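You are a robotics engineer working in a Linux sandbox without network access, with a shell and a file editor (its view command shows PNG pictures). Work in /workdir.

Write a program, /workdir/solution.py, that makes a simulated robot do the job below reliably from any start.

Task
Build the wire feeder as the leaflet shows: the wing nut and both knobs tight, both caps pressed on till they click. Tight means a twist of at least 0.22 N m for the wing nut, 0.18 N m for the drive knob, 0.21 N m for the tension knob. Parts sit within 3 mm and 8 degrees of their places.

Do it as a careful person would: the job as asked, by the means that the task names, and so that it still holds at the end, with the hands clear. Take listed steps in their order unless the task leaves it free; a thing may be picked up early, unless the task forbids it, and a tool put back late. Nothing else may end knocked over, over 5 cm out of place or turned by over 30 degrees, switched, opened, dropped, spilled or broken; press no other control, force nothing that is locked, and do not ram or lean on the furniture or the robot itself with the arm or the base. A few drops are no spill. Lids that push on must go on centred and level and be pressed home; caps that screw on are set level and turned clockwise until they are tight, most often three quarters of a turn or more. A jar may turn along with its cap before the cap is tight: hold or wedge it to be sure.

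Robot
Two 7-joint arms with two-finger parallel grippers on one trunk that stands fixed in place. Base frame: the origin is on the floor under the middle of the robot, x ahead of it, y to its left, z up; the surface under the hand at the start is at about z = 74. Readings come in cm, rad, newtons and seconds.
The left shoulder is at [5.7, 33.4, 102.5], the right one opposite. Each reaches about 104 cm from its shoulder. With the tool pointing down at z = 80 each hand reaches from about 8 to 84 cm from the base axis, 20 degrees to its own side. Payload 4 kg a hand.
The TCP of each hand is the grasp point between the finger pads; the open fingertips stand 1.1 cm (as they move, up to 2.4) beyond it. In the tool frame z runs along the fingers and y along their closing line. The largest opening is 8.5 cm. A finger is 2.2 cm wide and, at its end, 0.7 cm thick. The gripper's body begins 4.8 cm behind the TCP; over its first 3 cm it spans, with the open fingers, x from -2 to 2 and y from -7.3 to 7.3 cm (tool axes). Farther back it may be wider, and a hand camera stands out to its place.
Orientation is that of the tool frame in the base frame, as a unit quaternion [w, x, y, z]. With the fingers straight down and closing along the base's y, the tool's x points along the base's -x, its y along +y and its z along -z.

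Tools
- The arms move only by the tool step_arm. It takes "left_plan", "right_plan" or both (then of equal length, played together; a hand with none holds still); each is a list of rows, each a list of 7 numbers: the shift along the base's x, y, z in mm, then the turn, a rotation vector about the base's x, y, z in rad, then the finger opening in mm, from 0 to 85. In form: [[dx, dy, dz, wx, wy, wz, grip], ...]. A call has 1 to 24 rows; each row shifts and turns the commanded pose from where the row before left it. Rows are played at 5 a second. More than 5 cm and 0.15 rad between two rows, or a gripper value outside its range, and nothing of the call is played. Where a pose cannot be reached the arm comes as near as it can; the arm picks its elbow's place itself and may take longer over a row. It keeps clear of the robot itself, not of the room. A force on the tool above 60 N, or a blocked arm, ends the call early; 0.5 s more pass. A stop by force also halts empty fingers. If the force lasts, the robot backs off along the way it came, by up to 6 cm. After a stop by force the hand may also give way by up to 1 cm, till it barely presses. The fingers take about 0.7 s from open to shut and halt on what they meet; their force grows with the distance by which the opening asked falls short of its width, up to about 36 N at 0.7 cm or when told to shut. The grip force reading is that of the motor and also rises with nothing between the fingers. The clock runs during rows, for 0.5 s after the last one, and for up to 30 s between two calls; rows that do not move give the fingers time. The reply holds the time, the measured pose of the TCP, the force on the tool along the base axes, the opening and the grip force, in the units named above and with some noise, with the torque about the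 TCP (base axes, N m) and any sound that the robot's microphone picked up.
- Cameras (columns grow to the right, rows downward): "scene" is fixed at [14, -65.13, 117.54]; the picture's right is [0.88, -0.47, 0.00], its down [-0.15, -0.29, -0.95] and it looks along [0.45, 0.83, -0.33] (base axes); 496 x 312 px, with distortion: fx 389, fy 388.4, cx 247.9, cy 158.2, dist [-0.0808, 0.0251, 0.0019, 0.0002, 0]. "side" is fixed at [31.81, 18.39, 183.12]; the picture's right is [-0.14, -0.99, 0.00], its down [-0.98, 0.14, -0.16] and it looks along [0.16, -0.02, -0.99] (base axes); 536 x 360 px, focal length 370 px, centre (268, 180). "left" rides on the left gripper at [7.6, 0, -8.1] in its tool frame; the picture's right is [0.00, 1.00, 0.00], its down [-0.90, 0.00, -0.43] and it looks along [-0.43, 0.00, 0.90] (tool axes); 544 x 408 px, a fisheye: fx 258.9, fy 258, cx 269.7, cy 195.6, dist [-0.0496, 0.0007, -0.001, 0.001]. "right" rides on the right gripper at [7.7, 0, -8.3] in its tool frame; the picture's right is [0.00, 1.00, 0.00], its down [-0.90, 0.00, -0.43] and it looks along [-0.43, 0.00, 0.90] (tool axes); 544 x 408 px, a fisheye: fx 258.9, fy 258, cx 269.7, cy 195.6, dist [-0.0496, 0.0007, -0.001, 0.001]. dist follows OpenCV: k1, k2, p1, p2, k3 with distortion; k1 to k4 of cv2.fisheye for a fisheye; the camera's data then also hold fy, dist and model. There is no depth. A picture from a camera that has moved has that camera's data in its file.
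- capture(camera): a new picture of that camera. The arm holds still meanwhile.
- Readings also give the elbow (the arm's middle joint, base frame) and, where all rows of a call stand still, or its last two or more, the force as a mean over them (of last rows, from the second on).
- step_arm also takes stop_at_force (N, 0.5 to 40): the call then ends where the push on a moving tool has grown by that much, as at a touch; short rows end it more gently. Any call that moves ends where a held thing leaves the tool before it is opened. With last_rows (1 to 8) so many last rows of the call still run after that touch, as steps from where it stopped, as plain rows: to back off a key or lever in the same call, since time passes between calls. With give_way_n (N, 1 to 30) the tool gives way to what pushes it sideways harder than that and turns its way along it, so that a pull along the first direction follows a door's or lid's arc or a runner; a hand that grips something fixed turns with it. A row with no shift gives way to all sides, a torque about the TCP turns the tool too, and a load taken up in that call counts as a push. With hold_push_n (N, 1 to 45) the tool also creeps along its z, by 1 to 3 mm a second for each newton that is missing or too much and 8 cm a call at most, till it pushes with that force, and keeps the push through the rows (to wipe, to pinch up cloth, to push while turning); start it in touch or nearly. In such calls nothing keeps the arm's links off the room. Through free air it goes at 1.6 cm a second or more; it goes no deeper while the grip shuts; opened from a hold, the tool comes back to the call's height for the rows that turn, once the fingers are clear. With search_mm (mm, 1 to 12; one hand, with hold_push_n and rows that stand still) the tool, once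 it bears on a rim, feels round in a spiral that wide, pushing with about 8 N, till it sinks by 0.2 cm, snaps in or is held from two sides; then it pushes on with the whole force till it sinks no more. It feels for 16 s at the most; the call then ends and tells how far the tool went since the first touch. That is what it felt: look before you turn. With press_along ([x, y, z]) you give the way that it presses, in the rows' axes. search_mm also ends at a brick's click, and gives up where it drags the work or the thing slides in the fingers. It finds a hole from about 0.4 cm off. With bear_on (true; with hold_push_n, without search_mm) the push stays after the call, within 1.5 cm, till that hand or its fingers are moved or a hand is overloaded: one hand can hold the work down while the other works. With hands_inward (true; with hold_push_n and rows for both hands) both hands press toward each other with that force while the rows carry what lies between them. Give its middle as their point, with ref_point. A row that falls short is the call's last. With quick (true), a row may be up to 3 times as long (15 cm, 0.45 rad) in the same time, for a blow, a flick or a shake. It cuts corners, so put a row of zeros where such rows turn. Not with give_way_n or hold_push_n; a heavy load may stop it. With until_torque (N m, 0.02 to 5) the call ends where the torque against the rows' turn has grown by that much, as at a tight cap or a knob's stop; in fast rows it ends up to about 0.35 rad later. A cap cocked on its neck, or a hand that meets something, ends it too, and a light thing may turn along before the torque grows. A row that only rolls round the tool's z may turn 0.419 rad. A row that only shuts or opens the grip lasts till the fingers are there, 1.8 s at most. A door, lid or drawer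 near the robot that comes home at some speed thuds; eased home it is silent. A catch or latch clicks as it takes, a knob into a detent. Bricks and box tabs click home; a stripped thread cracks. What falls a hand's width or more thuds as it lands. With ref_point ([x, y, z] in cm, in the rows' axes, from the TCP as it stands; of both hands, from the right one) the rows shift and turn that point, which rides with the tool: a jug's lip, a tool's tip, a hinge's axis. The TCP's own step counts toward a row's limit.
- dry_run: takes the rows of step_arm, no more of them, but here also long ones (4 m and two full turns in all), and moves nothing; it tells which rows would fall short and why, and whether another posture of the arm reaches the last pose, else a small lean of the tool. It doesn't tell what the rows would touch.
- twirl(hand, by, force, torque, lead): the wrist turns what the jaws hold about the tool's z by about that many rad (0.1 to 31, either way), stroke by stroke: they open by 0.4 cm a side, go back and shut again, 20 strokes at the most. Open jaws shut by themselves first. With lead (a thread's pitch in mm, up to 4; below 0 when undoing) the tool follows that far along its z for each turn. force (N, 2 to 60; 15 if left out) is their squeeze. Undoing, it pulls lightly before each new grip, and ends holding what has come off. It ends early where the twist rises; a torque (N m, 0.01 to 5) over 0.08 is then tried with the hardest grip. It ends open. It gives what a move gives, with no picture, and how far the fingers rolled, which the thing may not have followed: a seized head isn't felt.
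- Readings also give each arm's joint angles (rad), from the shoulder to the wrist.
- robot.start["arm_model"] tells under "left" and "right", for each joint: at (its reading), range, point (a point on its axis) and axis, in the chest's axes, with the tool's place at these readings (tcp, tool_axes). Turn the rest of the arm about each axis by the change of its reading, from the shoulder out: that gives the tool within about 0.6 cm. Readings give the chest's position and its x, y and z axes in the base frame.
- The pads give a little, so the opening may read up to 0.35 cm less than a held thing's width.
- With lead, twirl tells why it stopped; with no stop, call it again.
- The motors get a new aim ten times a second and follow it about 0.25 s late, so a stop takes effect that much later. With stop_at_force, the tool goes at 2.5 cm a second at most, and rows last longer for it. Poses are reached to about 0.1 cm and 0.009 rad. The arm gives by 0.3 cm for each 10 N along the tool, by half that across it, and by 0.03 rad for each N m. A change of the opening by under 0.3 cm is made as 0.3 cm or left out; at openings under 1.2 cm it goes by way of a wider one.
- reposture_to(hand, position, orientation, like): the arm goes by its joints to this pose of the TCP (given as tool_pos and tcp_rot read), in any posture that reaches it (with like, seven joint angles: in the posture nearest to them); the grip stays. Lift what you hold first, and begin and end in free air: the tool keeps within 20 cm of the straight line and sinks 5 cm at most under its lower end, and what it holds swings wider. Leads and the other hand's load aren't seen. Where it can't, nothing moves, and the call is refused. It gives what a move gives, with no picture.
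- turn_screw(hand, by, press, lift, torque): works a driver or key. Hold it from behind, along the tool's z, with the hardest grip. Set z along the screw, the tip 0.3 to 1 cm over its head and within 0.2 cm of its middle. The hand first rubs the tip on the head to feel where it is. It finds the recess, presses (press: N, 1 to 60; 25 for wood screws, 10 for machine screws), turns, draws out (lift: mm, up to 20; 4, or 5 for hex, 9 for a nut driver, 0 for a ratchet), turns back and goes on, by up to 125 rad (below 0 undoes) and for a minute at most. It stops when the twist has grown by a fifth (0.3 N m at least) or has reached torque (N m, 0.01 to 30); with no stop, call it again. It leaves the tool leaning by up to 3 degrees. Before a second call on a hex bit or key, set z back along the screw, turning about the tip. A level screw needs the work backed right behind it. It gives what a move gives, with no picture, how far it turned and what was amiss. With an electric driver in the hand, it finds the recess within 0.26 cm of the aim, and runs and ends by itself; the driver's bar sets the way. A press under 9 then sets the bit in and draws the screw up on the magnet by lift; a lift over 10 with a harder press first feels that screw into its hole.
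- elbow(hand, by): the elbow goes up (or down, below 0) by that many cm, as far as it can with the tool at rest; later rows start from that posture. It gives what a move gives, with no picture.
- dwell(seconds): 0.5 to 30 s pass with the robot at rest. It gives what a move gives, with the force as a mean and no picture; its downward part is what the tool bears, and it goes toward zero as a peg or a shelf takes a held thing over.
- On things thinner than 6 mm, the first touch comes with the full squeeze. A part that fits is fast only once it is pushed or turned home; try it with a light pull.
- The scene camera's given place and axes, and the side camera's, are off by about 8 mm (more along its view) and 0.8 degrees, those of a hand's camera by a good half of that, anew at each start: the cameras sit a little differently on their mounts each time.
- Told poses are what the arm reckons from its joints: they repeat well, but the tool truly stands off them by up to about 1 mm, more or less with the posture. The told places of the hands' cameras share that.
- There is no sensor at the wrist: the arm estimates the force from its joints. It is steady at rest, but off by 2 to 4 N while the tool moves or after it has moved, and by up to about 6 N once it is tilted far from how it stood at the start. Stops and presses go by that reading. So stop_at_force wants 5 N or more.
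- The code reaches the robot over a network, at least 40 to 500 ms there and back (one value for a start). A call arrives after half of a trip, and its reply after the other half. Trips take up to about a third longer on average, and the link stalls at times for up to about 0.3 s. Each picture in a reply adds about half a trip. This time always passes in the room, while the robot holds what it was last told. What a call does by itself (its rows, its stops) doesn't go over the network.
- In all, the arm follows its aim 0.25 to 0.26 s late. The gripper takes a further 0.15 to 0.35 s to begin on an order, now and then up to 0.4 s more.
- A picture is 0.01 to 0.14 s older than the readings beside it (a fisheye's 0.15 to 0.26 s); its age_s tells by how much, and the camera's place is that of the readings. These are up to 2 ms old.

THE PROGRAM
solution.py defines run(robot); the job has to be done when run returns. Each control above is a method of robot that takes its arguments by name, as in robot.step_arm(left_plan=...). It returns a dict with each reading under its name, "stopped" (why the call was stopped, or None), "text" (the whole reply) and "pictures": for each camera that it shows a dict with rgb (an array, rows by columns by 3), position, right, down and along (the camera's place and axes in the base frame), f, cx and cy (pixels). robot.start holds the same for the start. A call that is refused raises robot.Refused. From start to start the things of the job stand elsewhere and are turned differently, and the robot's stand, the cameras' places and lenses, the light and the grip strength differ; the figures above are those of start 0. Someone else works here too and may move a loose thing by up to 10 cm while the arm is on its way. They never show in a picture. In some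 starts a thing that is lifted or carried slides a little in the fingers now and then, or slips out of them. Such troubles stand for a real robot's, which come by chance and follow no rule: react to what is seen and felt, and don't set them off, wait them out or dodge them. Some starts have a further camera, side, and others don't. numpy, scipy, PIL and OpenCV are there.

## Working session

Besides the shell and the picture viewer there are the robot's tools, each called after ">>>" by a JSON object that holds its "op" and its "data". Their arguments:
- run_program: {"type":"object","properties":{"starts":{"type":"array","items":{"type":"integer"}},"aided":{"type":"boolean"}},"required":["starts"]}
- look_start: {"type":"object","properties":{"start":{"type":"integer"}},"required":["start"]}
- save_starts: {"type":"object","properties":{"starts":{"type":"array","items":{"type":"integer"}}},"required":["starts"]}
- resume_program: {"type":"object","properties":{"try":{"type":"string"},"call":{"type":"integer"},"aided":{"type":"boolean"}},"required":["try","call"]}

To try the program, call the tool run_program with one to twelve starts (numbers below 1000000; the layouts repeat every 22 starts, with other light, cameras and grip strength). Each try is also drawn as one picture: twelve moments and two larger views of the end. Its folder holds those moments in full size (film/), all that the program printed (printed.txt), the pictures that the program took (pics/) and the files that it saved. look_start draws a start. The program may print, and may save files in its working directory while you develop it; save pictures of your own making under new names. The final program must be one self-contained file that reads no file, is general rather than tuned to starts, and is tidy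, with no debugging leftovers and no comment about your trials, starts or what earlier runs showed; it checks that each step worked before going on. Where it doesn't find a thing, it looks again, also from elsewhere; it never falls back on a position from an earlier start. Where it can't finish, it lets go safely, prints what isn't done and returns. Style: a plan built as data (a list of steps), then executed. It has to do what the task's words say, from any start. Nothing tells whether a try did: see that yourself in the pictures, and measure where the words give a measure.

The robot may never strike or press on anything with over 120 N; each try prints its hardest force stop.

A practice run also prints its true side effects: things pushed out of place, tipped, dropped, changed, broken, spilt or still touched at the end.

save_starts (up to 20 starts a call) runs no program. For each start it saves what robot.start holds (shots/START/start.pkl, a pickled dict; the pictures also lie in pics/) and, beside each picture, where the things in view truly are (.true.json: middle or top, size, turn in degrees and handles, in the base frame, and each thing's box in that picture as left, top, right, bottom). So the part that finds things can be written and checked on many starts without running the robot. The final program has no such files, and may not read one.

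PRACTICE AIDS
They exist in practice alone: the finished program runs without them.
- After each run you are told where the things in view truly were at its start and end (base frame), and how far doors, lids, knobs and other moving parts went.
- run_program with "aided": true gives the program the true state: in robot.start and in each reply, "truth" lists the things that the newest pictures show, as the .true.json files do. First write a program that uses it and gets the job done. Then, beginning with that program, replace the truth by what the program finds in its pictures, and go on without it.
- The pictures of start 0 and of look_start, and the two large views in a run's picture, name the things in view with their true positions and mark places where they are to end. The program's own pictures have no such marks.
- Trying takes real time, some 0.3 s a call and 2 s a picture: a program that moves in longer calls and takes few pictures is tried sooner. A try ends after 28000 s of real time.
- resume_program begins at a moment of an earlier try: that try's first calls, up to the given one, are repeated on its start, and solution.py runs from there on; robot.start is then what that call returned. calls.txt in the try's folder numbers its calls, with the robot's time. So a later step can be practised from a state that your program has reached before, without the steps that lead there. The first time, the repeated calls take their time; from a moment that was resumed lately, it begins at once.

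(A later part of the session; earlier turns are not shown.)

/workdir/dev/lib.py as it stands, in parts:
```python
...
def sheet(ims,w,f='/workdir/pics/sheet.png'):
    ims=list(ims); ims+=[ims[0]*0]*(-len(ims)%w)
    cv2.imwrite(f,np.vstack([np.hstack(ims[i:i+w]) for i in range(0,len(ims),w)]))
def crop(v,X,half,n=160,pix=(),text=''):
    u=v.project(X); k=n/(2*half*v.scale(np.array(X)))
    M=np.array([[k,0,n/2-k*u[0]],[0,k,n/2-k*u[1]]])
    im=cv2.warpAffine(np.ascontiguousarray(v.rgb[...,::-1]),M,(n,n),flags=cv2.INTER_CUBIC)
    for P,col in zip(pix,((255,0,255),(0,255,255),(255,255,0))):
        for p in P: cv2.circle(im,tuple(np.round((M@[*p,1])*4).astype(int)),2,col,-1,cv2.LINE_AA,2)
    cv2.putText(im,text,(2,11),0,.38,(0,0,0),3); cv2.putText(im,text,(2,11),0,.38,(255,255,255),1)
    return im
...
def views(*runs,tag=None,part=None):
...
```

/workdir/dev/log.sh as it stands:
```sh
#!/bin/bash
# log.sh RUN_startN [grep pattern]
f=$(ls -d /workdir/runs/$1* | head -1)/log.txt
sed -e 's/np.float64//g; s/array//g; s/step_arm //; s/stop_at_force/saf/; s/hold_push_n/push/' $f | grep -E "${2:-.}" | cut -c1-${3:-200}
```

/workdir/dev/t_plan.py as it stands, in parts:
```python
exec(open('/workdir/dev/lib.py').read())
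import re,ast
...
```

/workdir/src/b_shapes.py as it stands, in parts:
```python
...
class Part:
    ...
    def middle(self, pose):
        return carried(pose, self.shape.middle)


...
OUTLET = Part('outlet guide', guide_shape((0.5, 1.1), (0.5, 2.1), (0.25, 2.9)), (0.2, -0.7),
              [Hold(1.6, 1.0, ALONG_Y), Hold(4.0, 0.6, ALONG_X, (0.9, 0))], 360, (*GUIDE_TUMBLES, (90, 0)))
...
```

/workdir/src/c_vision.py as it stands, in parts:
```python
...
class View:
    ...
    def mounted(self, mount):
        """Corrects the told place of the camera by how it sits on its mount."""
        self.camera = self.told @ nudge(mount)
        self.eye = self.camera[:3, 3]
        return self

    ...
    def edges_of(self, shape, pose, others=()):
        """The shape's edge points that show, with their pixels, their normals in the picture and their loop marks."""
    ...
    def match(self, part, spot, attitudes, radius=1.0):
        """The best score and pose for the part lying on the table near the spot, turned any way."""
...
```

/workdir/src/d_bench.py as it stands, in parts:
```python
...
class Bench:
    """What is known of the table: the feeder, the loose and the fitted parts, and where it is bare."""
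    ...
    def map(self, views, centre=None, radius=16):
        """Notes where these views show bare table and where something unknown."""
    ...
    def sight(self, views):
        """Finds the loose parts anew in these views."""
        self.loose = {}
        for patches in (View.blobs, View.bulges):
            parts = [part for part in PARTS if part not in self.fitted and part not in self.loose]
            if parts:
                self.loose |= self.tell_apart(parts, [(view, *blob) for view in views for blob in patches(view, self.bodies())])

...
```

```bash
cd /workdir; dev/log.sh 023_start3 . 190 | grep -vE 'dry:|saf|until_torq|roll -|seated True|aim plate|take True|locate True' | head -90; grep -h 'search_mm' runs/02*/all.txt runs/01*/all.txt 2>/dev/null | sed 's/.*touch: \[[^]]*\]//' | sort | uniq -c | cut -c1-250
```

```text
 116.9 #51 survey 9.9s [57.07 -6.02 78.74] -89.98390579013564 missing []
 116.9 #52 BRAKE DISC plan 0.1s left final cost 6.6 [ 56.66  22.75  76.62 150.   -28.  ] [ 56.74   2.05  81.36 120.02 -28.  ] 
 141.2 #60   held 0.75 (([-0.07,  0.03, -0.04]), ([57.17, 22.44, 74.5 ]), (0.0)) TRUE [57.1, 22.5, 74.5] yaw 131.0 tilt 0
 151.5 #65   held 0.8 (([ 0.03, -0.04,  0.02]), ([57.16,  1.48, 91.05]), (-30.0)) TRUE [57.1, 1.5, 91.0] yaw 101.0 tilt 0
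 179.5 #68      {'push': 8, 'press_along': [0, 0, -1], 'search_mm': 4} [56.77, 2.04, 81.28] F [-3.9, -7.1, 7.8] Tz -0.2 w 4.25  the left tool went since the first touch: [-0.07, 0.1, -0.09]
 180.9 #69   inserted [-0.05  0.07  0.   -0.1  -0.57]
 184.5 #72    zscan 0.52 0.1
 184.5 #73 SPOOL plan 0.4s left final cost 0.8 [ 41.4   10.03  80.99 135.     0.  ] [ 57.07   1.48  86.73 120.02   0.  ] 
 199.5 #81   held 0.81 (([ 0.  , -0.06, -0.  ]), ([41.45, 10.07, 76.9 ]), (-0.0)) TRUE [41.4, 10.1, 76.9] yaw -35.0 tilt 0
 205.9 #84   held 0.8 (([ 0.02,  0.01, -0.  ]), ([57.08,  1.44, 93.54]), (-14.9)) TRUE [57.0, 1.5, 93.5] yaw -50.0 tilt 1
 216.6 #87   inserted [ 0.05 -0.02  0.06  0.05 -0.17]
 221.0 #90    zscan 0.75 0.2
 221.0 #91 SPOOL WASHER plan 0.3s left final cost 0.6 [ 62.44  15.04  76.47 135.     0.  ] [ 57.07   1.48  88.01 135.02   0.  ] 
 237.7 #101   held 0.87 (([ 0.03, -0.05,  0.  ]), ([62.42, 15.08, 74.5 ]), (0.0)) TRUE [62.4, 15.1, 74.5] yaw -116.0 tilt 0
 244.6 #105   held 0.77 (([-0.03, -0.01,  0.  ]), ([57.03,  1.57, 91.18]), (0.0)) TRUE [57.0, 1.5, 91.2] yaw -116.0 tilt 0
 250.8 #107   inserted [ 0.01 -0.02  0.04  0.06  0.23]
 254.1 #110    zscan 0.63 -0.1
 254.1 #111 BRAKE SPRING plan 0.3s left final cost 6.4 [ 75.65  14.71  76.95 135.     0.  ] [ 57.07   1.48  89.49 150.02   0.  ] 
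 269.1 #119   held 0.72 (([ 0.08,  0.05, -0.  ]), ([75.44, 14.39, 75.  ]), (-0.0)) TRUE [75.4, 14.5, 75.0] yaw 56.0 tilt 0
 277.3 #123   held 0.67 (([ 0.06, -0.02, -0.  ]), ([57.12,  1.38, 91.75]), (15.2)) TRUE [56.9, 1.5, 91.6] yaw 80.0 tilt 0
 282.6 #125   inserted [ 0.02 -0.02  0.05  0.15  0.05]
 286.8 #128    zscan 0.7 0.0
 294.2 #131 WING NUT plan 0.1s right stage cost 7.3 [  61.47  -30.58   76.46 -120.87  -50.  ] [ 60.75 -28.78  76.97 -30.    33.  ] 
 327.5 #146 WING NUT plan 0.0s right final cost 5.3 [  61.89  -29.44   76.75 -120.      0.  ] [  57.07    1.48   92.04 -179.98    0.  ] 
 341.9 #154   held 0.45 (([0.07, 0.01, 0.  ]), ([ 61.9, -29.4,  75. ]), (151.1)) TRUE [61.9, -29.4, 75.1] yaw 61.0 tilt 0
 350.1 #158   held 0.49 (([-0.05,  0.03, -0.  ]), ([57.11,  1.38, 91.59]), (90.2)) TRUE [57.0, 1.5, 91.7] yaw 0.0 tilt 0
 353.6 #160   inserted [ 0.06  0.05  0.03 -0.23 -0.17]
 354.6 #163 INLET GUIDE plan 0.0s right final cost 1.0 [ 45.96 -30.87  77.45 -38.86   0.  ] [  57.07   -8.82   82.19 -269.98    0.  ] 
 370.4 #171   held 0.64 (([ 0.01,  0.04, -0.  ]), ([ 46.45, -31.19,  75.3 ]), (141.1)) TRUE [46.5, -31.1, 75.3] yaw 141.0 tilt 0
 383.0 #176   held 0.59 (([0.14, 0.01, 0.  ]), ([57.06, -8.33, 81.51]), (-90.2)) TRUE [57.0, -8.0, 81.3] yaw -90.0 tilt 2
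 387.7 #179   inserted [-0.01 -0.02  0.32 -0.13  0.04]
 391.0 #182    zscan 0.52 -0.1
 391.0 #183 OUTLET GUIDE plan 0.0s right final cost 0.7 [  35.62  -16.39   77.45 -116.82    0.  ] [  57.07  -17.22   82.19 -269.98    0.  ] 
 405.4 #190   held 0.57 (([-0.03,  0.08,  0.  ]), ([ 36.01, -15.59,  75.3 ]), (67.0)) TRUE [35.9, -15.6, 75.3] yaw 67.0 tilt 0
 415.3 #195   held 0.57 (([ 0.03, -0.08, -0.  ]), ([ 57.14, -18.1 ,  81.54]), (-90.2)) TRUE [57.1, -17.9, 81.5] yaw -90.0 tilt 0
 418.7 #197   inserted [0.01 0.03 0.06 0.26 0.1 ]
 422.6 #200    zscan 0.66 0.2
 422.6 #201 SHAFT SPACER plan 0.4s right final cost 3.9 [  42.09   -8.38   76.58 -135.      0.  ] [  55.52  -13.02   81.32 -119.98    0.  ] 
 440.7 #210   take False w 3.61
 440.7 #211 SHAFT SPACER plan 0.4s right final cost 3.9 [  42.12   -8.27   76.58 -135.      0.  ] [  55.52  -13.02   81.32 -119.98    0.  ] 
 445.3 #215 locate RAISED Trouble('the shaft spacer is not where it was')
 516.7 #246 survey 1.9s [57.07 -6.02 78.74] -89.98390579013564 missing []
 516.7 #246    found shaft spacer (([ 36.69, -12.48,  74.5 ]), 0) TRUE [36.6, -12.4, 74.5] yaw -171.0 tilt 0
 516.7 #247 SHAFT SPACER plan 0.4s right final cost 4.0 [  36.69  -12.48   76.58 -195.      0.  ] [  55.52  -13.02   81.32 -119.98    0.  ] 
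 531.7 #254   held 0.75 (([ 0.05, -0.05,  0.  ]), ([ 36.85, -12.46,  74.5 ]), (0.0)) TRUE [36.7, -12.4, 74.5] yaw -171.0 tilt 0
 538.4 #258   held 0.64 (([-0.02,  0.02, -0.  ]), ([ 55.57, -13.14,  83.19]), (75.2)) TRUE [55.5, -13.1, 83.2] yaw -96.0 tilt 0
 543.9 #260   inserted [-0.    0.04  0.06 -0.23 -0.07]
 547.3 #263    zscan 0.61 0.1
 547.3 #264 DRIVE ROLL plan 0.2s right final cost 0.1 [  42.65  -21.97   76.53 -114.24    0.  ] [  55.52  -13.02   82.27 -104.98    0.  ] 
 560.7 #272   held 0.7 (([-0.04,  0.03, -0.  ]), ([ 42.73, -21.95,  74.6 ]), (82.1)) TRUE [42.7, -21.9, 74.6] yaw -99.0 tilt 0
 567.2 #276   held 0.68 (([-0.03, -0.05, -0.  ]), ([ 55.54, -13.02,  83.31]), (89.1)) TRUE [55.5, -13.0, 83.3] yaw -91.0 tilt 0
 571.6 #278   inserted [ 0.02  0.03  0.05  0.12 -0.01]
 575.6 #281    zscan 0.46 0.1
 575.6 #282 DRIVE KNOB plan 0.1s right final cost 2.7 [  73.68   -4.44   77.86 -150.    -10.  ] [  55.3   -13.14   85.45 -149.98  -10.  ] 
 588.3 #289   held 0.68 (([ 0.07, -0.04,  0.01]), ([73.98, -4.26, 75.4 ]), (0.0)) TRUE [73.8, -4.2, 75.4] yaw -85.0 tilt 0
 595.4 #293   held 0.69 (([0.04, 0.04, 0.01]), ([ 55.59, -13.07,  84.18]), (0.1)) TRUE [55.4, -13.0, 84.2] yaw -85.0 tilt 0
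 598.7 #295   inserted [ 0.   -0.01  0.01  0.07 -0.19]
 894.1 #426    zscan 0.81 -0.1
 894.1 #427 PRESSURE ARM plan 0.2s right stage cost 5.2 [  83.44  -37.86   76.81 -129.46  -20.  ] [  67.26  -31.61   76.82 -165.    -20.  ] 
 926.2 #442 PRESSURE ARM plan 0.0s right final cost 4.3 [  75.3   -29.46   76.58 -165.      0.  ] [  61.92  -17.01   81.32 -269.98    0.  ] 
 940.8 #452   held 0.82 (([ 0.  , -0.01, -0.  ]), ([ 72.08, -31.91,  75.5 ]), (15.1)) TRUE [72.0, -31.8, 75.5] yaw 15.0 tilt 0
 949.7 #456   held 0.83 (([-0.01, -0.03, -0.  ]), ([ 60.28, -13.17,  83.34]), (-90.0)) TRUE [60.2, -12.9, 83.3] yaw -90.0 tilt 0
 954.8 #458   inserted [ 0.01 -0.02  0.09  0.16  0.21]
 958.4 #461    zscan 0.69 0.0
 958.4 #462 PRESSURE ROLLER plan 0.8s right final cost 5.4 [  54.05  -25.25   76.54 -120.      0.  ] [  59.32  -13.02   82.27 -179.98    0.  ] 
 975.6 #471   held 0.77 (([0.06, 0.02, 0.  ]), ([ 53.73, -25.69,  74.6 ]), (-0.0)) TRUE [53.6, -25.7, 74.6] yaw 145.0 tilt 0
 982.0 #475   held 0.81 (([ 0.01, -0.02,  0.  ]), ([ 58.65, -12.95,  82.99]), (-59.7)) TRUE [58.5, -12.8, 83.0] yaw 86.0 tilt 0
 986.2 #477   inserted [ 0.02  0.06  0.07 -0.3  -0.13]
 990.5 #480    zscan 0.7 -0.1
 990.5 #481 PIVOT CAP plan 0.4s right final cost 3.8 [  68.14  -23.63   76.59 -135.      0.  ] [  61.92   -8.81   82.43 -149.98    0.  ] 
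1004.9 #490   held 0.69 (([ 0.04,  0.04, -0.  ]), ([ 68.16, -23.55,  74.77]), (-0.0)) TRUE [68.1, -23.5, 74.8] yaw 88.0 tilt 0
1011.6 #494   held 0.78 (([0.01, 0.03, 0.  ]), ([61.94, -8.81, 82.13]), (-15.0)) TRUE [61.8, -8.7, 82.1] yaw 73.0 tilt 0
1020.8 #497      {'push': 8, 'search_mm': 4} [61.84, -8.87, 82.46] F [-0.6, -2.0, 1.7] Tz -0.01 w 2.0 STOP the right tool went since the first touch: [-0.19, 0.12, -0.86] heard: snap stopped
1021.9 #498   inserted [-0.15  0.1  -0.03 -0.11  0.06]
1031.1 #505    zscan 0.66 0.2
1031.1 #506 ROLLER CAP plan 0.3s right final cost 7.7 [  70.28   -0.2    76.76 -150.    -10.  ] [  58.37  -13.08   83.79 -164.98  -10.  ] 
1045.9 #515   held 0.81 (([ 0.02, -0.03,  0.  ]), ([70.45, -0.05, 74.7 ]), (-0.0)) TRUE [70.4, 0.1, 74.7] yaw 169.0 tilt 0
1053.4 #519   held 0.83 (([ 0.02, -0.03,  0.  ]), ([ 58.7 , -12.97,  83.13]), (-15.2)) TRUE [58.6, -12.9, 83.1] yaw 154.0 tilt 0
1057.0 #521   inserted [-0.01  0.03  0.12  0.15 -0.11]
1058.5 #522      {} [58.43, -13.14, 83.93] F [-1.4, -1.6, 2.8] Tz 0.07 w 2.4  heard: snap
1066.4 #528    zscan 0.9 0.1
1066.4 #529 TENSION KNOB plan 0.2s right final cost 2.1 [  75.93  -17.49   77.76 -135.      0.  ] [  61.92  -17.51   84.25 -134.98    0.  ] 
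1079.0 #536   held 0.78 (([ 0.09, -0.  , -0.  ]), ([ 76.14, -17.39,  75.5 ]), (0.0)) TRUE [76.0, -17.4, 75.5] yaw -21.0 tilt 0
1085.9 #540   held 0.74 (([-0.06, -0.02,  0.  ]), ([ 61.86, -17.52,  83.34]), (0.0)) TRUE [61.7, -17.5, 83.3] yaw -21.0 tilt 0
1090.4 #543   inserted [-0.02  0.05  0.06 -0.11  0.06]
1093.2 #546      {} [61.94, -17.45, 87.71] F [-1.3, -0.7, 1.7] Tz 0.0 w 0.0 STOP stopped in row 2 (right hand): the held thing left the tool; the commanded pose is now the measured one
1093.2 #546   MOVE FAILED [  61.88  -17.54   87.6  -134.97    0.15] at [  61.94  -17.45   87.71 -135.08    0.04]
1093.2 #546 Traceback (most recent call last):
  File "solution.py", line 1609, in run
    try: _run(_Robot(robot))
      4 
      1  heard: snap stopped in row 2 (left hand): it sank and bears again, or is held from two sides; the commanded pose is now the measured one
      1  heard: snap stopped in row 2 (right hand): it sank and bears again, or is held from two sides; the commanded pose is now the measured one
      3  stopped in row 2 (left hand): it sank and bears again, or is held from two sides; the commanded pose is now the measured one
      2  stopped in row 2 (right hand): it sank and bears again, or is held from two sides; the commanded pose is now the measured one
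```

```bash
cd /workdir; dev/log.sh 023_start0 . 200 | tail -n 32 | cut -c1-230 | head -20; grep -h ' held ' runs/02[01]*/log.txt runs/01[5-9]*/log.txt | sed -e 's/np.float64//g; s/array//g' | awk -F'[][,]' '{ if ($2*$2+$3*$3>0.035) print }' | cut -c1-170; cat dev/lib.py | head -60
```

```text
 935.2 #541    found tension knob (([ 64.06, -19.67,  75.5 ]), 0) TRUE [64.0, -19.7, 75.5] yaw 138.0 tilt 0
 935.2 #542 TENSION KNOB plan 0.2s right final cost 1.2 [  64.06  -19.67   77.76 -120.      0.  ] [  61.88    2.63   84.3  -150.03    0.  ] 
 940.0 #544   locate True 0.76 [ 64.07 -19.63  75.5 ] 0 -0 TRUE [64.0, -19.7, 75.5] yaw 138.0 tilt 0
 944.4 #546      {'saf': 9} [64.14, -19.66, 77.82] F [-1.9, 1.3, -1.1] Tz 0.1 w 4.6 
 948.7 #551   held 0.78 (([0.09, 0.06, 0.  ]), ([ 64.17, -19.59,  75.5 ]), (-0.0)) TRUE [64.1, -19.8, 75.5] yaw 138.0 tilt 0
 948.7 #551   take True w 3.12
 955.5 #555   held 0.78 (([-0.12,  0.04,  0.  ]), ([61.83,  2.57, 83.32]), (-30.0)) TRUE [61.7, 2.5, 83.3] yaw 106.0 tilt 0
 956.6 #556   aim plate [ 0.06 -0.    0.    0.1 ] [  61.9     2.61   84.31 -149.67   -0.  ] at [ 0.04  0.02  1.04 -0.06  0.08] part [62.    2.65 83.08]
 958.2 #557      {'saf': 6} [62.07, 2.69, 85.23] F [-1.0, 1.7, -0.1] Tz -0.16 w 3.08 STOP
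 975.8 #558      {'push': 8, 'search_mm': 4} [61.88, 2.52, 84.22] F [-5.2, 0.0, 8.1] Tz 0.05 w 3.08  the right tool went since the first touch: [-0.02, -0.03, -0.06]
 976.7 #559      {'saf': 6} [61.9, 2.54, 84.21] F [-4.8, -0.8, 11.0] Tz -0.01 w 3.08 
 976.7 #559   inserted [ 0.   -0.07 -0.1  -0.06  0.16]
 990.9 #568   MOVE FAILED [ 36. -42. 102. -40.   0.] at [ 35.78 -42.11 101.09 -39.77   0.72]
 990.9 #568 Traceback (most recent call last):
  File "solution.py", line 1609, in run
    try: _run(_Robot(robot))
         ~~~~^^^^^^^^^^^^^^^
  File "solution.py", line 1530, in run
    builder.park(hand)
    ~~~~~~~~~~~~^^^^^^
 211.1 #112   held 0.85 (([-0.09, -0.24,  0.  ]), ([69.35, 26.33, 74.5 ]), (0.0)) TRUE [69.4, 26.1, 74.5] yaw -45.0 tilt 0
 574.7 #326      step_arm {'hold_push_n': 8, 'search_mm': 4} [57.02, 11.08, 82.5] F [-0.7, 0.9, -2.2] Tz 0.0 w 1.61 STOP the right tool went since the first touch: [-0.02
 630.1 #364   held 0.82 (([-0.1 , -0.16, -0.  ]), ([44.77,  5.58, 74.5 ]), (0.0)) TRUE [44.8, 5.4, 74.5] yaw 1.0 tilt 0
 894.0 #516      step_arm {} [71.93, 16.22, 83.24] F [-0.5, 0.9, -0.8] Tz 0.0 w 0.0 STOP stopped in row 4 (left hand): the held thing left the tool; the commanded pose is
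 990.6 #564   held 0.77 (([ 0.14,  0.17, -0.  ]), ([60.44,  7.17, 83.53]), (-89.8)) TRUE [60.4, 7.2, 83.5] yaw -90.0 tilt 0
 305.2 #149   held 0.62 (([-0.27,  0.02,  0.  ]), ([66.73, 16.63, 91.7 ]), (15.4)) TRUE [66.9, 16.5, 91.9] yaw -138.0 tilt 0
 372.8 #189      step_arm {} [57.63, 30.25, 84.26] F [-1.6, -1.1, 0.8] Tz 0.2 w 0.0 STOP stopped in row 24 (left hand): the held thing left the tool; the commanded pose i
 193.3 #98      step_arm {'hold_push_n': 8, 'search_mm': 4} [56.89, 21.55, 87.12] F [1.8, 0.3, -3.3] w 3.41 STOP the left tool went since the first touch: [-0.12, -0.03, 
 203.7 #101      step_arm {'hold_push_n': 8, 'search_mm': 4} [57.02, 21.59, 87.12] F [-0.5, 0.9, -2.7] w 3.41 STOP the left tool went since the first touch: [0.1, 0.03, 0
 213.3 #104      step_arm {'hold_push_n': 8, 'search_mm': 4} [56.92, 21.52, 87.12] F [2.0, -1.2, -2.8] w 3.41 STOP the left tool went since the first touch: [-0.15, -0.03
 359.7 #205      step_arm {} [67.51, 38.3, 84.03] F [-0.7, 0.7, 0.3] w 0.0 STOP stopped in row 4 (left hand): the held thing left the tool; the commanded pose is now the 
 468.9 #259      step_arm {'hold_push_n': 8, 'search_mm': 4} [56.94, 21.41, 92.32] F [0.7, 0.4, 0.4] w 3.61 STOP the left tool went since the first touch: [-0.1, -0.16, -
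 189.9 #95      step_arm {'hold_push_n': 8, 'search_mm': 4} [56.92, 21.51, 87.3] F [0.4, 0.7, -4.0] Tz 0.04 w 3.41 STOP the left tool went since the first touch: [-0.14, 
 200.2 #98      step_arm {'hold_push_n': 8, 'search_mm': 4} [57.05, 21.57, 87.3] F [-0.9, 0.0, -0.9] Tz 0.1 w 3.41 STOP the left tool went since the first touch: [0.11, 0
 209.7 #101      step_arm {'hold_push_n': 8, 'search_mm': 4} [56.91, 21.51, 87.32] F [2.1, -1.3, -4.9] Tz 0.06 w 3.41 STOP the left tool went since the first touch: [-0.1
 285.1 #149      step_arm {'hold_push_n': 8, 'search_mm': 4} [56.95, 21.56, 88.1] F [-0.5, 1.2, 1.0] Tz 0.18 w 3.48 STOP the left tool went since the first touch: [-0.15,
 530.2 #291      step_arm {} [65.95, 37.93, 76.41] F [1.5, 1.6, 2.1] Tz 0.02 w 0.88 STOP stopped in row 1 (left hand): the held thing left the tool; the commanded pose is
 743.0 #426      step_arm {} [56.99, 21.5, 92.38] F [0.2, 0.6, 0.6] Tz -0.02 w 0.4 STOP stopped in row 1 (left hand): the held thing left the tool; the commanded pose is 
 896.4 #499      step_arm {'hold_push_n': 8, 'search_mm': 4} [56.94, 11.13, 82.48] F [-0.9, -0.7, -0.2] Tz 0.19 w 1.61 STOP the right tool went since the first touch: [-0
1275.1 #775      step_arm {'hold_push_n': 8, 'search_mm': 4} [61.82, 3.04, 81.44] F [-1.2, 1.3, 0.7] Tz 0.01 w 2.2 STOP the left tool went since the first touch: [-0.14, 
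import sys,pickle,glob,time,json
for f in sorted(glob.glob('/workdir/src/[a-y]_*.py')): exec(compile(open(f).read(),f,'exec'))
np.set_printoptions(precision=2,suppress=True,linewidth=170)
STARTS=(1,2,3,6,7,9,11,13,17,18)
def toolpose(r,s):
    T=shift(*r[s+'_tool_pos']); q=r[s+'_tcp_rot']; T[:3,:3]=Rotation.from_quat([*q[1:],q[0]]).as_matrix(); return T
def mkview(d,mount=np.zeros(6)): return View(d['pic'],toolpose(d['read'],d['side']),d['read'][d['side']+'_width'],mount)
def data(i): return pickle.load(open(f'/workdir/data/data{i}.pkl','rb'))
def tname(p): return 'small wire spool' if p.name=='spool' else p.name
def sheet(ims,w,f='/workdir/pics/sheet.png'):
    ims=list(ims); ims+=[ims[0]*0]*(-len(ims)%w)
    cv2.imwrite(f,np.vstack([np.hstack(ims[i:i+w]) for i in range(0,len(ims),w)]))
def crop(v,X,half,n=160,pix=(),text=''):
    u=v.project(X); k=n/(2*half*v.scale(np.array(X)))
    M=np.array([[k,0,n/2-k*u[0]],[0,k,n/2-k*u[1]]])
    im=cv2.warpAffine(np.ascontiguousarray(v.rgb[...,::-1]),M,(n,n),flags=cv2.INTER_CUBIC)
    for P,col in zip(pix,((255,0,255),(0,255,255),(255,255,0))):
        for p in P: cv2.circle(im,tuple(np.round((M@[*p,1])*4).astype(int)),2,col,-1,cv2.LINE_AA,2)
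    cv2.putText(im,text,(2,11),0,.38,(0,0,0),3); cv2.putText(im,text,(2,11),0,.38,(255,255,255),1)
    return im
def truepose(p,t):
    yaw=t['yaw']
    if p is WING_NUT and t['tilt']>45: R=turn(z=yaw+90)@turn(y=-90)
    elif p is WING_NUT: R=turn(z=yaw+90)
    else: R=turn(z=yaw)
    return shift(*t['centre'])@R@shift(*-p.shape.middle)
BYNAME={p.name:p for p in PARTS}
def views(*runs,tag=None,part=None):
    out=[]
    for r in runs:
      for f in sorted(glob.glob(f'/workdir/runs/{r}*/views.pkl')):
        for d in pickle.load(open(f,'rb')):
            if tag and d['tag'] not in tag.split() or part and d['part']!=part: continue
            d['v']=View(dict(d['cam'],rgb=cv2.imdecode(d['png'],1)),d['tool'],d['width'],d['mount']); d['run']=f.split('/')[-2]
            d['p']=BYNAME.get(d['part']); d['T']={t['name']:t for t in d['truth'] or ()}; d['t']=d['p'] and d['T'].get(tname(d['p'])); out.append(d)
    return out
OFF=np.array([.03,.1,0])

def middle_of(p,P): return p.middle(P)
```

```bash
cd /workdir; ls runs | tail -12; ls runs/022*; cut -c1-220 runs/022*/printed.txt | head -70
```

```text
015_start0
016_start0
017_start0
018_start0
019_start0
020_start16
021_start0
021_start16
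022_start0
023_start0
023_start16
023_start3
calls.txt
film
film.png
pics
printed.txt
solution.py
open (-0.03, 0.1, 3.96)
back (0.04, 0.0, 3.96)
open fwd (0.07, 0.1, 3.96)
shut (0.02, 35.7, 2.55) 137.0
-45:127:0.08 -55:117:-0.01 -65:107:0.01 -75:97:0.15 -85:87:0.08 -95:77:0.05 -105:67:0.05 -115:57:0.14 -125:47:0.09 -135:37:0.15 -145:27:0.24 -154:18:0.24 -165:17:0.20 -175:17:0.16 -185:13:0.20 -194:8:0.26 -205:7:0.33 -21
(0.17, 35.6, 2.6)
open (0.07, 0.0, 4.0) 6.0
0.25 the twist at the wrist rose to the torque asked for 0.035 2 [-0.08, -0.51, 0.0] 6.0 ['stopped: the twist at the wrist rose to the torque asked for']
0.4 the twist at the wrist rose to the torque asked for 0.017 2 [-0.05, -0.22, 0.05] 6.0 ['stopped: the twist at the wrist rose to the torque asked for']
0.8 None 1.501 2 [-0.12, -0.12, 0.07] 4.0 []
```

```bash
cd /workdir; cat > /tmp/t.py <<'E'
exec(open('/workdir/dev/lib.py').read())
V=[d for d in views('023_start16') if d['n']>300]
d=V[-1]; v=d['v']; p=OUTLET
print(d['tag'],d['t'])
ims=[]
k=d['known']; print(k.round(2))
for a in p.attitudes:
    s,pose=v.match(p,p.middle(k),[a],1.5); print(round(s,2),a[2,:3].round(1),p.middle(pose))
    ims.append(crop(v,p.middle(k),3.5,240,[v.edges_of(p.shape,pose)[1]],'%.2f'%s))
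ims.append(crop(v,p.middle(k),3.5,240))
sheet(ims,3)
E
python3 /tmp/t.py; grep -h -o ' w [0-9.]* 3[0-9]\.[0-9]' runs/023_start3/all.txt | tail -2;  grep -h -o ' w [0-9.]* 3[0-9]\.[0-9]' runs/023_start16/all.txt | tail -2
```

```text
locate {'name': 'outlet guide', 'centre': [34.3, -22.5, 74.8], 'size': [4.0, 1.6, 2.6], 'yaw': 123.0, 'tilt': 90, 'foot_top_z': [74.0, 75.6]}
[[ -0.57  -0.     0.82  33.77]
 [  0.82  -0.     0.57 -23.98]
 [  0.     1.     0.    74.8 ]
 [  0.     0.     0.     1.  ]]
0.5 [0. 0. 1.] [ 34.69 -22.3   75.3 ]
0.63 [ 0. -1.  0.] [ 34.37 -22.48  74.8 ]
0.47 [0. 1. 0.] [ 34.39 -22.4   74.8 ]
0.16 [ 0.  0. -1.] [ 34.8  -22.12  75.3 ]
0.3 [1. 0. 0.] [ 35.77 -22.85  76.  ]
 w 0.0 30.3
 w 1.6 38.0
```

View /workdir/pics/sheet.png

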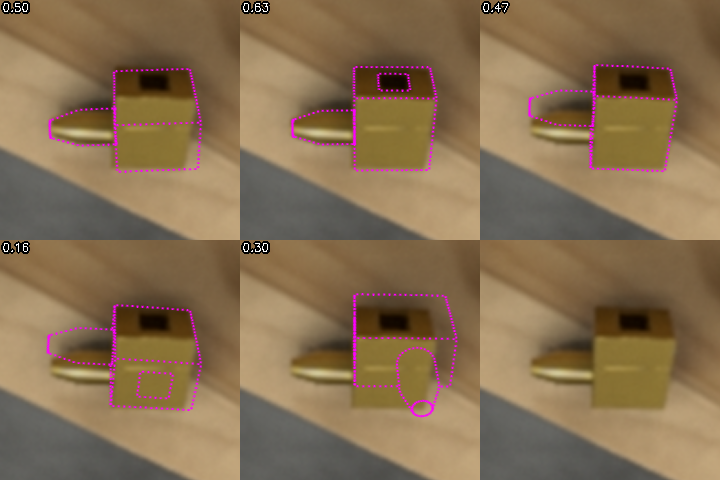

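```bash
cd /workdir; cat dev/t_plan.py; cat > /tmp/t.py <<'E'
exec(open('/workdir/dev/lib.py').read())
ims=[]
for run in ('023_start0','023_start16','023_start3'):
    V=[d for d in views(run,tag='tour')][:20]
    b=Bench(); b.feeder=views(run)[-1]['feeder']
    mounts={d['side']:d['mount'] for d in views(run)}
    vs=[d['v'].mounted(mounts[d['side']]) for d in V]
    b.sight(vs); b.map(vs)
    op=cv2.morphologyEx(b.bare.astype(np.uint8),cv2.MORPH_OPEN,np.ones((9,9)))
    xs=np.where(op.any(0),b.cells[op.argmax(0),0,0],np.nan); print(run,np.nanmin(xs),xs[::30])
    ims.append(np.dstack([b.bare*255]*3).astype(np.uint8)[::-1,::-1])
sheet(ims,3)
E
python3 /tmp/t.py
```

```text
exec(open('/workdir/dev/lib.py').read())
import re,ast
class R: start=data(1)[0]['read']|{'text':'','stopped':None}
def layouts():
    out={}
    for l in open('/workdir/dump.txt'):
        if l.startswith('START'): cur=out[int(l.split()[1])]={}
        else:
            m=re.match(r'\s+([a-z ]+) (\[.*?\]) (\[.*?\]) (\S+) (\S+)',l); cur[m[1]]=dict(centre=np.array(eval(m[2])),yaw=float(m[4]),tilt=float(m[5]))
    return out
BASEY={0:14,1:14,2:14,3:-6,6:4,7:4,9:-1,10:-6,11:-1,13:-1,17:-1,18:-1,19:4,16:9}
for i,T in layouts().items():
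    if len(sys.argv)>1 and str(i) not in sys.argv[1:]: continue
    B=Bench(); B.gap[:]=20
    B.loose={p:truepose(p,T[tname(p)]) for p in PARTS if tname(p) in T}
    for p in B.loose: B.loose[p]=settled(p,B.loose[p])
    best=None
    for y in (14,9,4,-1,-6):
        B.feeder=shift(57,y,78.8)@turn(z=-90)
        d=min(max(abs(P[0,3]-57)-7.2,abs(P[1,3]-y)-14)-p.shape.size[0]/3 for p,P in B.loose.items()); best=max(best or (d,y),(d,y))
    B.feeder=shift({16:67,2:62,17:62}.get(i,57),BASEY.get(i,best[1]),78.8)@turn(z=-90)
    H=[Hand(R,s) for s in('left','right')]; o=[]; t0=time.time()
    for st in PLAN:
        if st.part not in B.loose: o.append('?'); B.fitted[st.part]=st.pose; continue
        s=''
        for k in range(4):
            m=next(Planner(H,B,st,np.random.default_rng(0),0).options(),None)
            if m is None: s+='FAIL:'+st.part.name; B.fitted[st.part]=st.pose; del B.loose[st.part]; break
            s+=m.hand.side[0]+('%d'%m.grip.pitch if m.grip.pitch and not m.seats else '')+('f' if st.part is WING_NUT and not m.seats and m.grip.yaw else '')+('~' if m.then else '')
            if m.seats: B.fitted[st.part]=inverse(B.feeder)@m.target@shift(z=-st.loose); del B.loose[st.part]; s+='(%.0f)'%m.cost if m.cost>7 else ''; break
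            B.loose[st.part]=settled(st.part,(m.then or m).target)
        o.append(s)
    print(i,'%.0fs'%(time.time()-t0),*o)
023_start0 19.200000000000017 [25.8 21.9 22.2 26.4 24.6 27.3 24.6 20.1 19.5 19.5 19.5 19.5 24.  24.3  nan  nan]
023_start16 29.700000000000042 [31.2 31.2 31.2 30.9 30.6 30.6 30.6 30.9 30.  30.6 30.6 31.2 30.9  nan  nan  nan]
023_start3 19.500000000000018 [25.5 21.6 21.9 26.1 24.3 27.  19.5 19.5 19.5 20.4 28.2 26.1  nan  nan  nan  nan]
```

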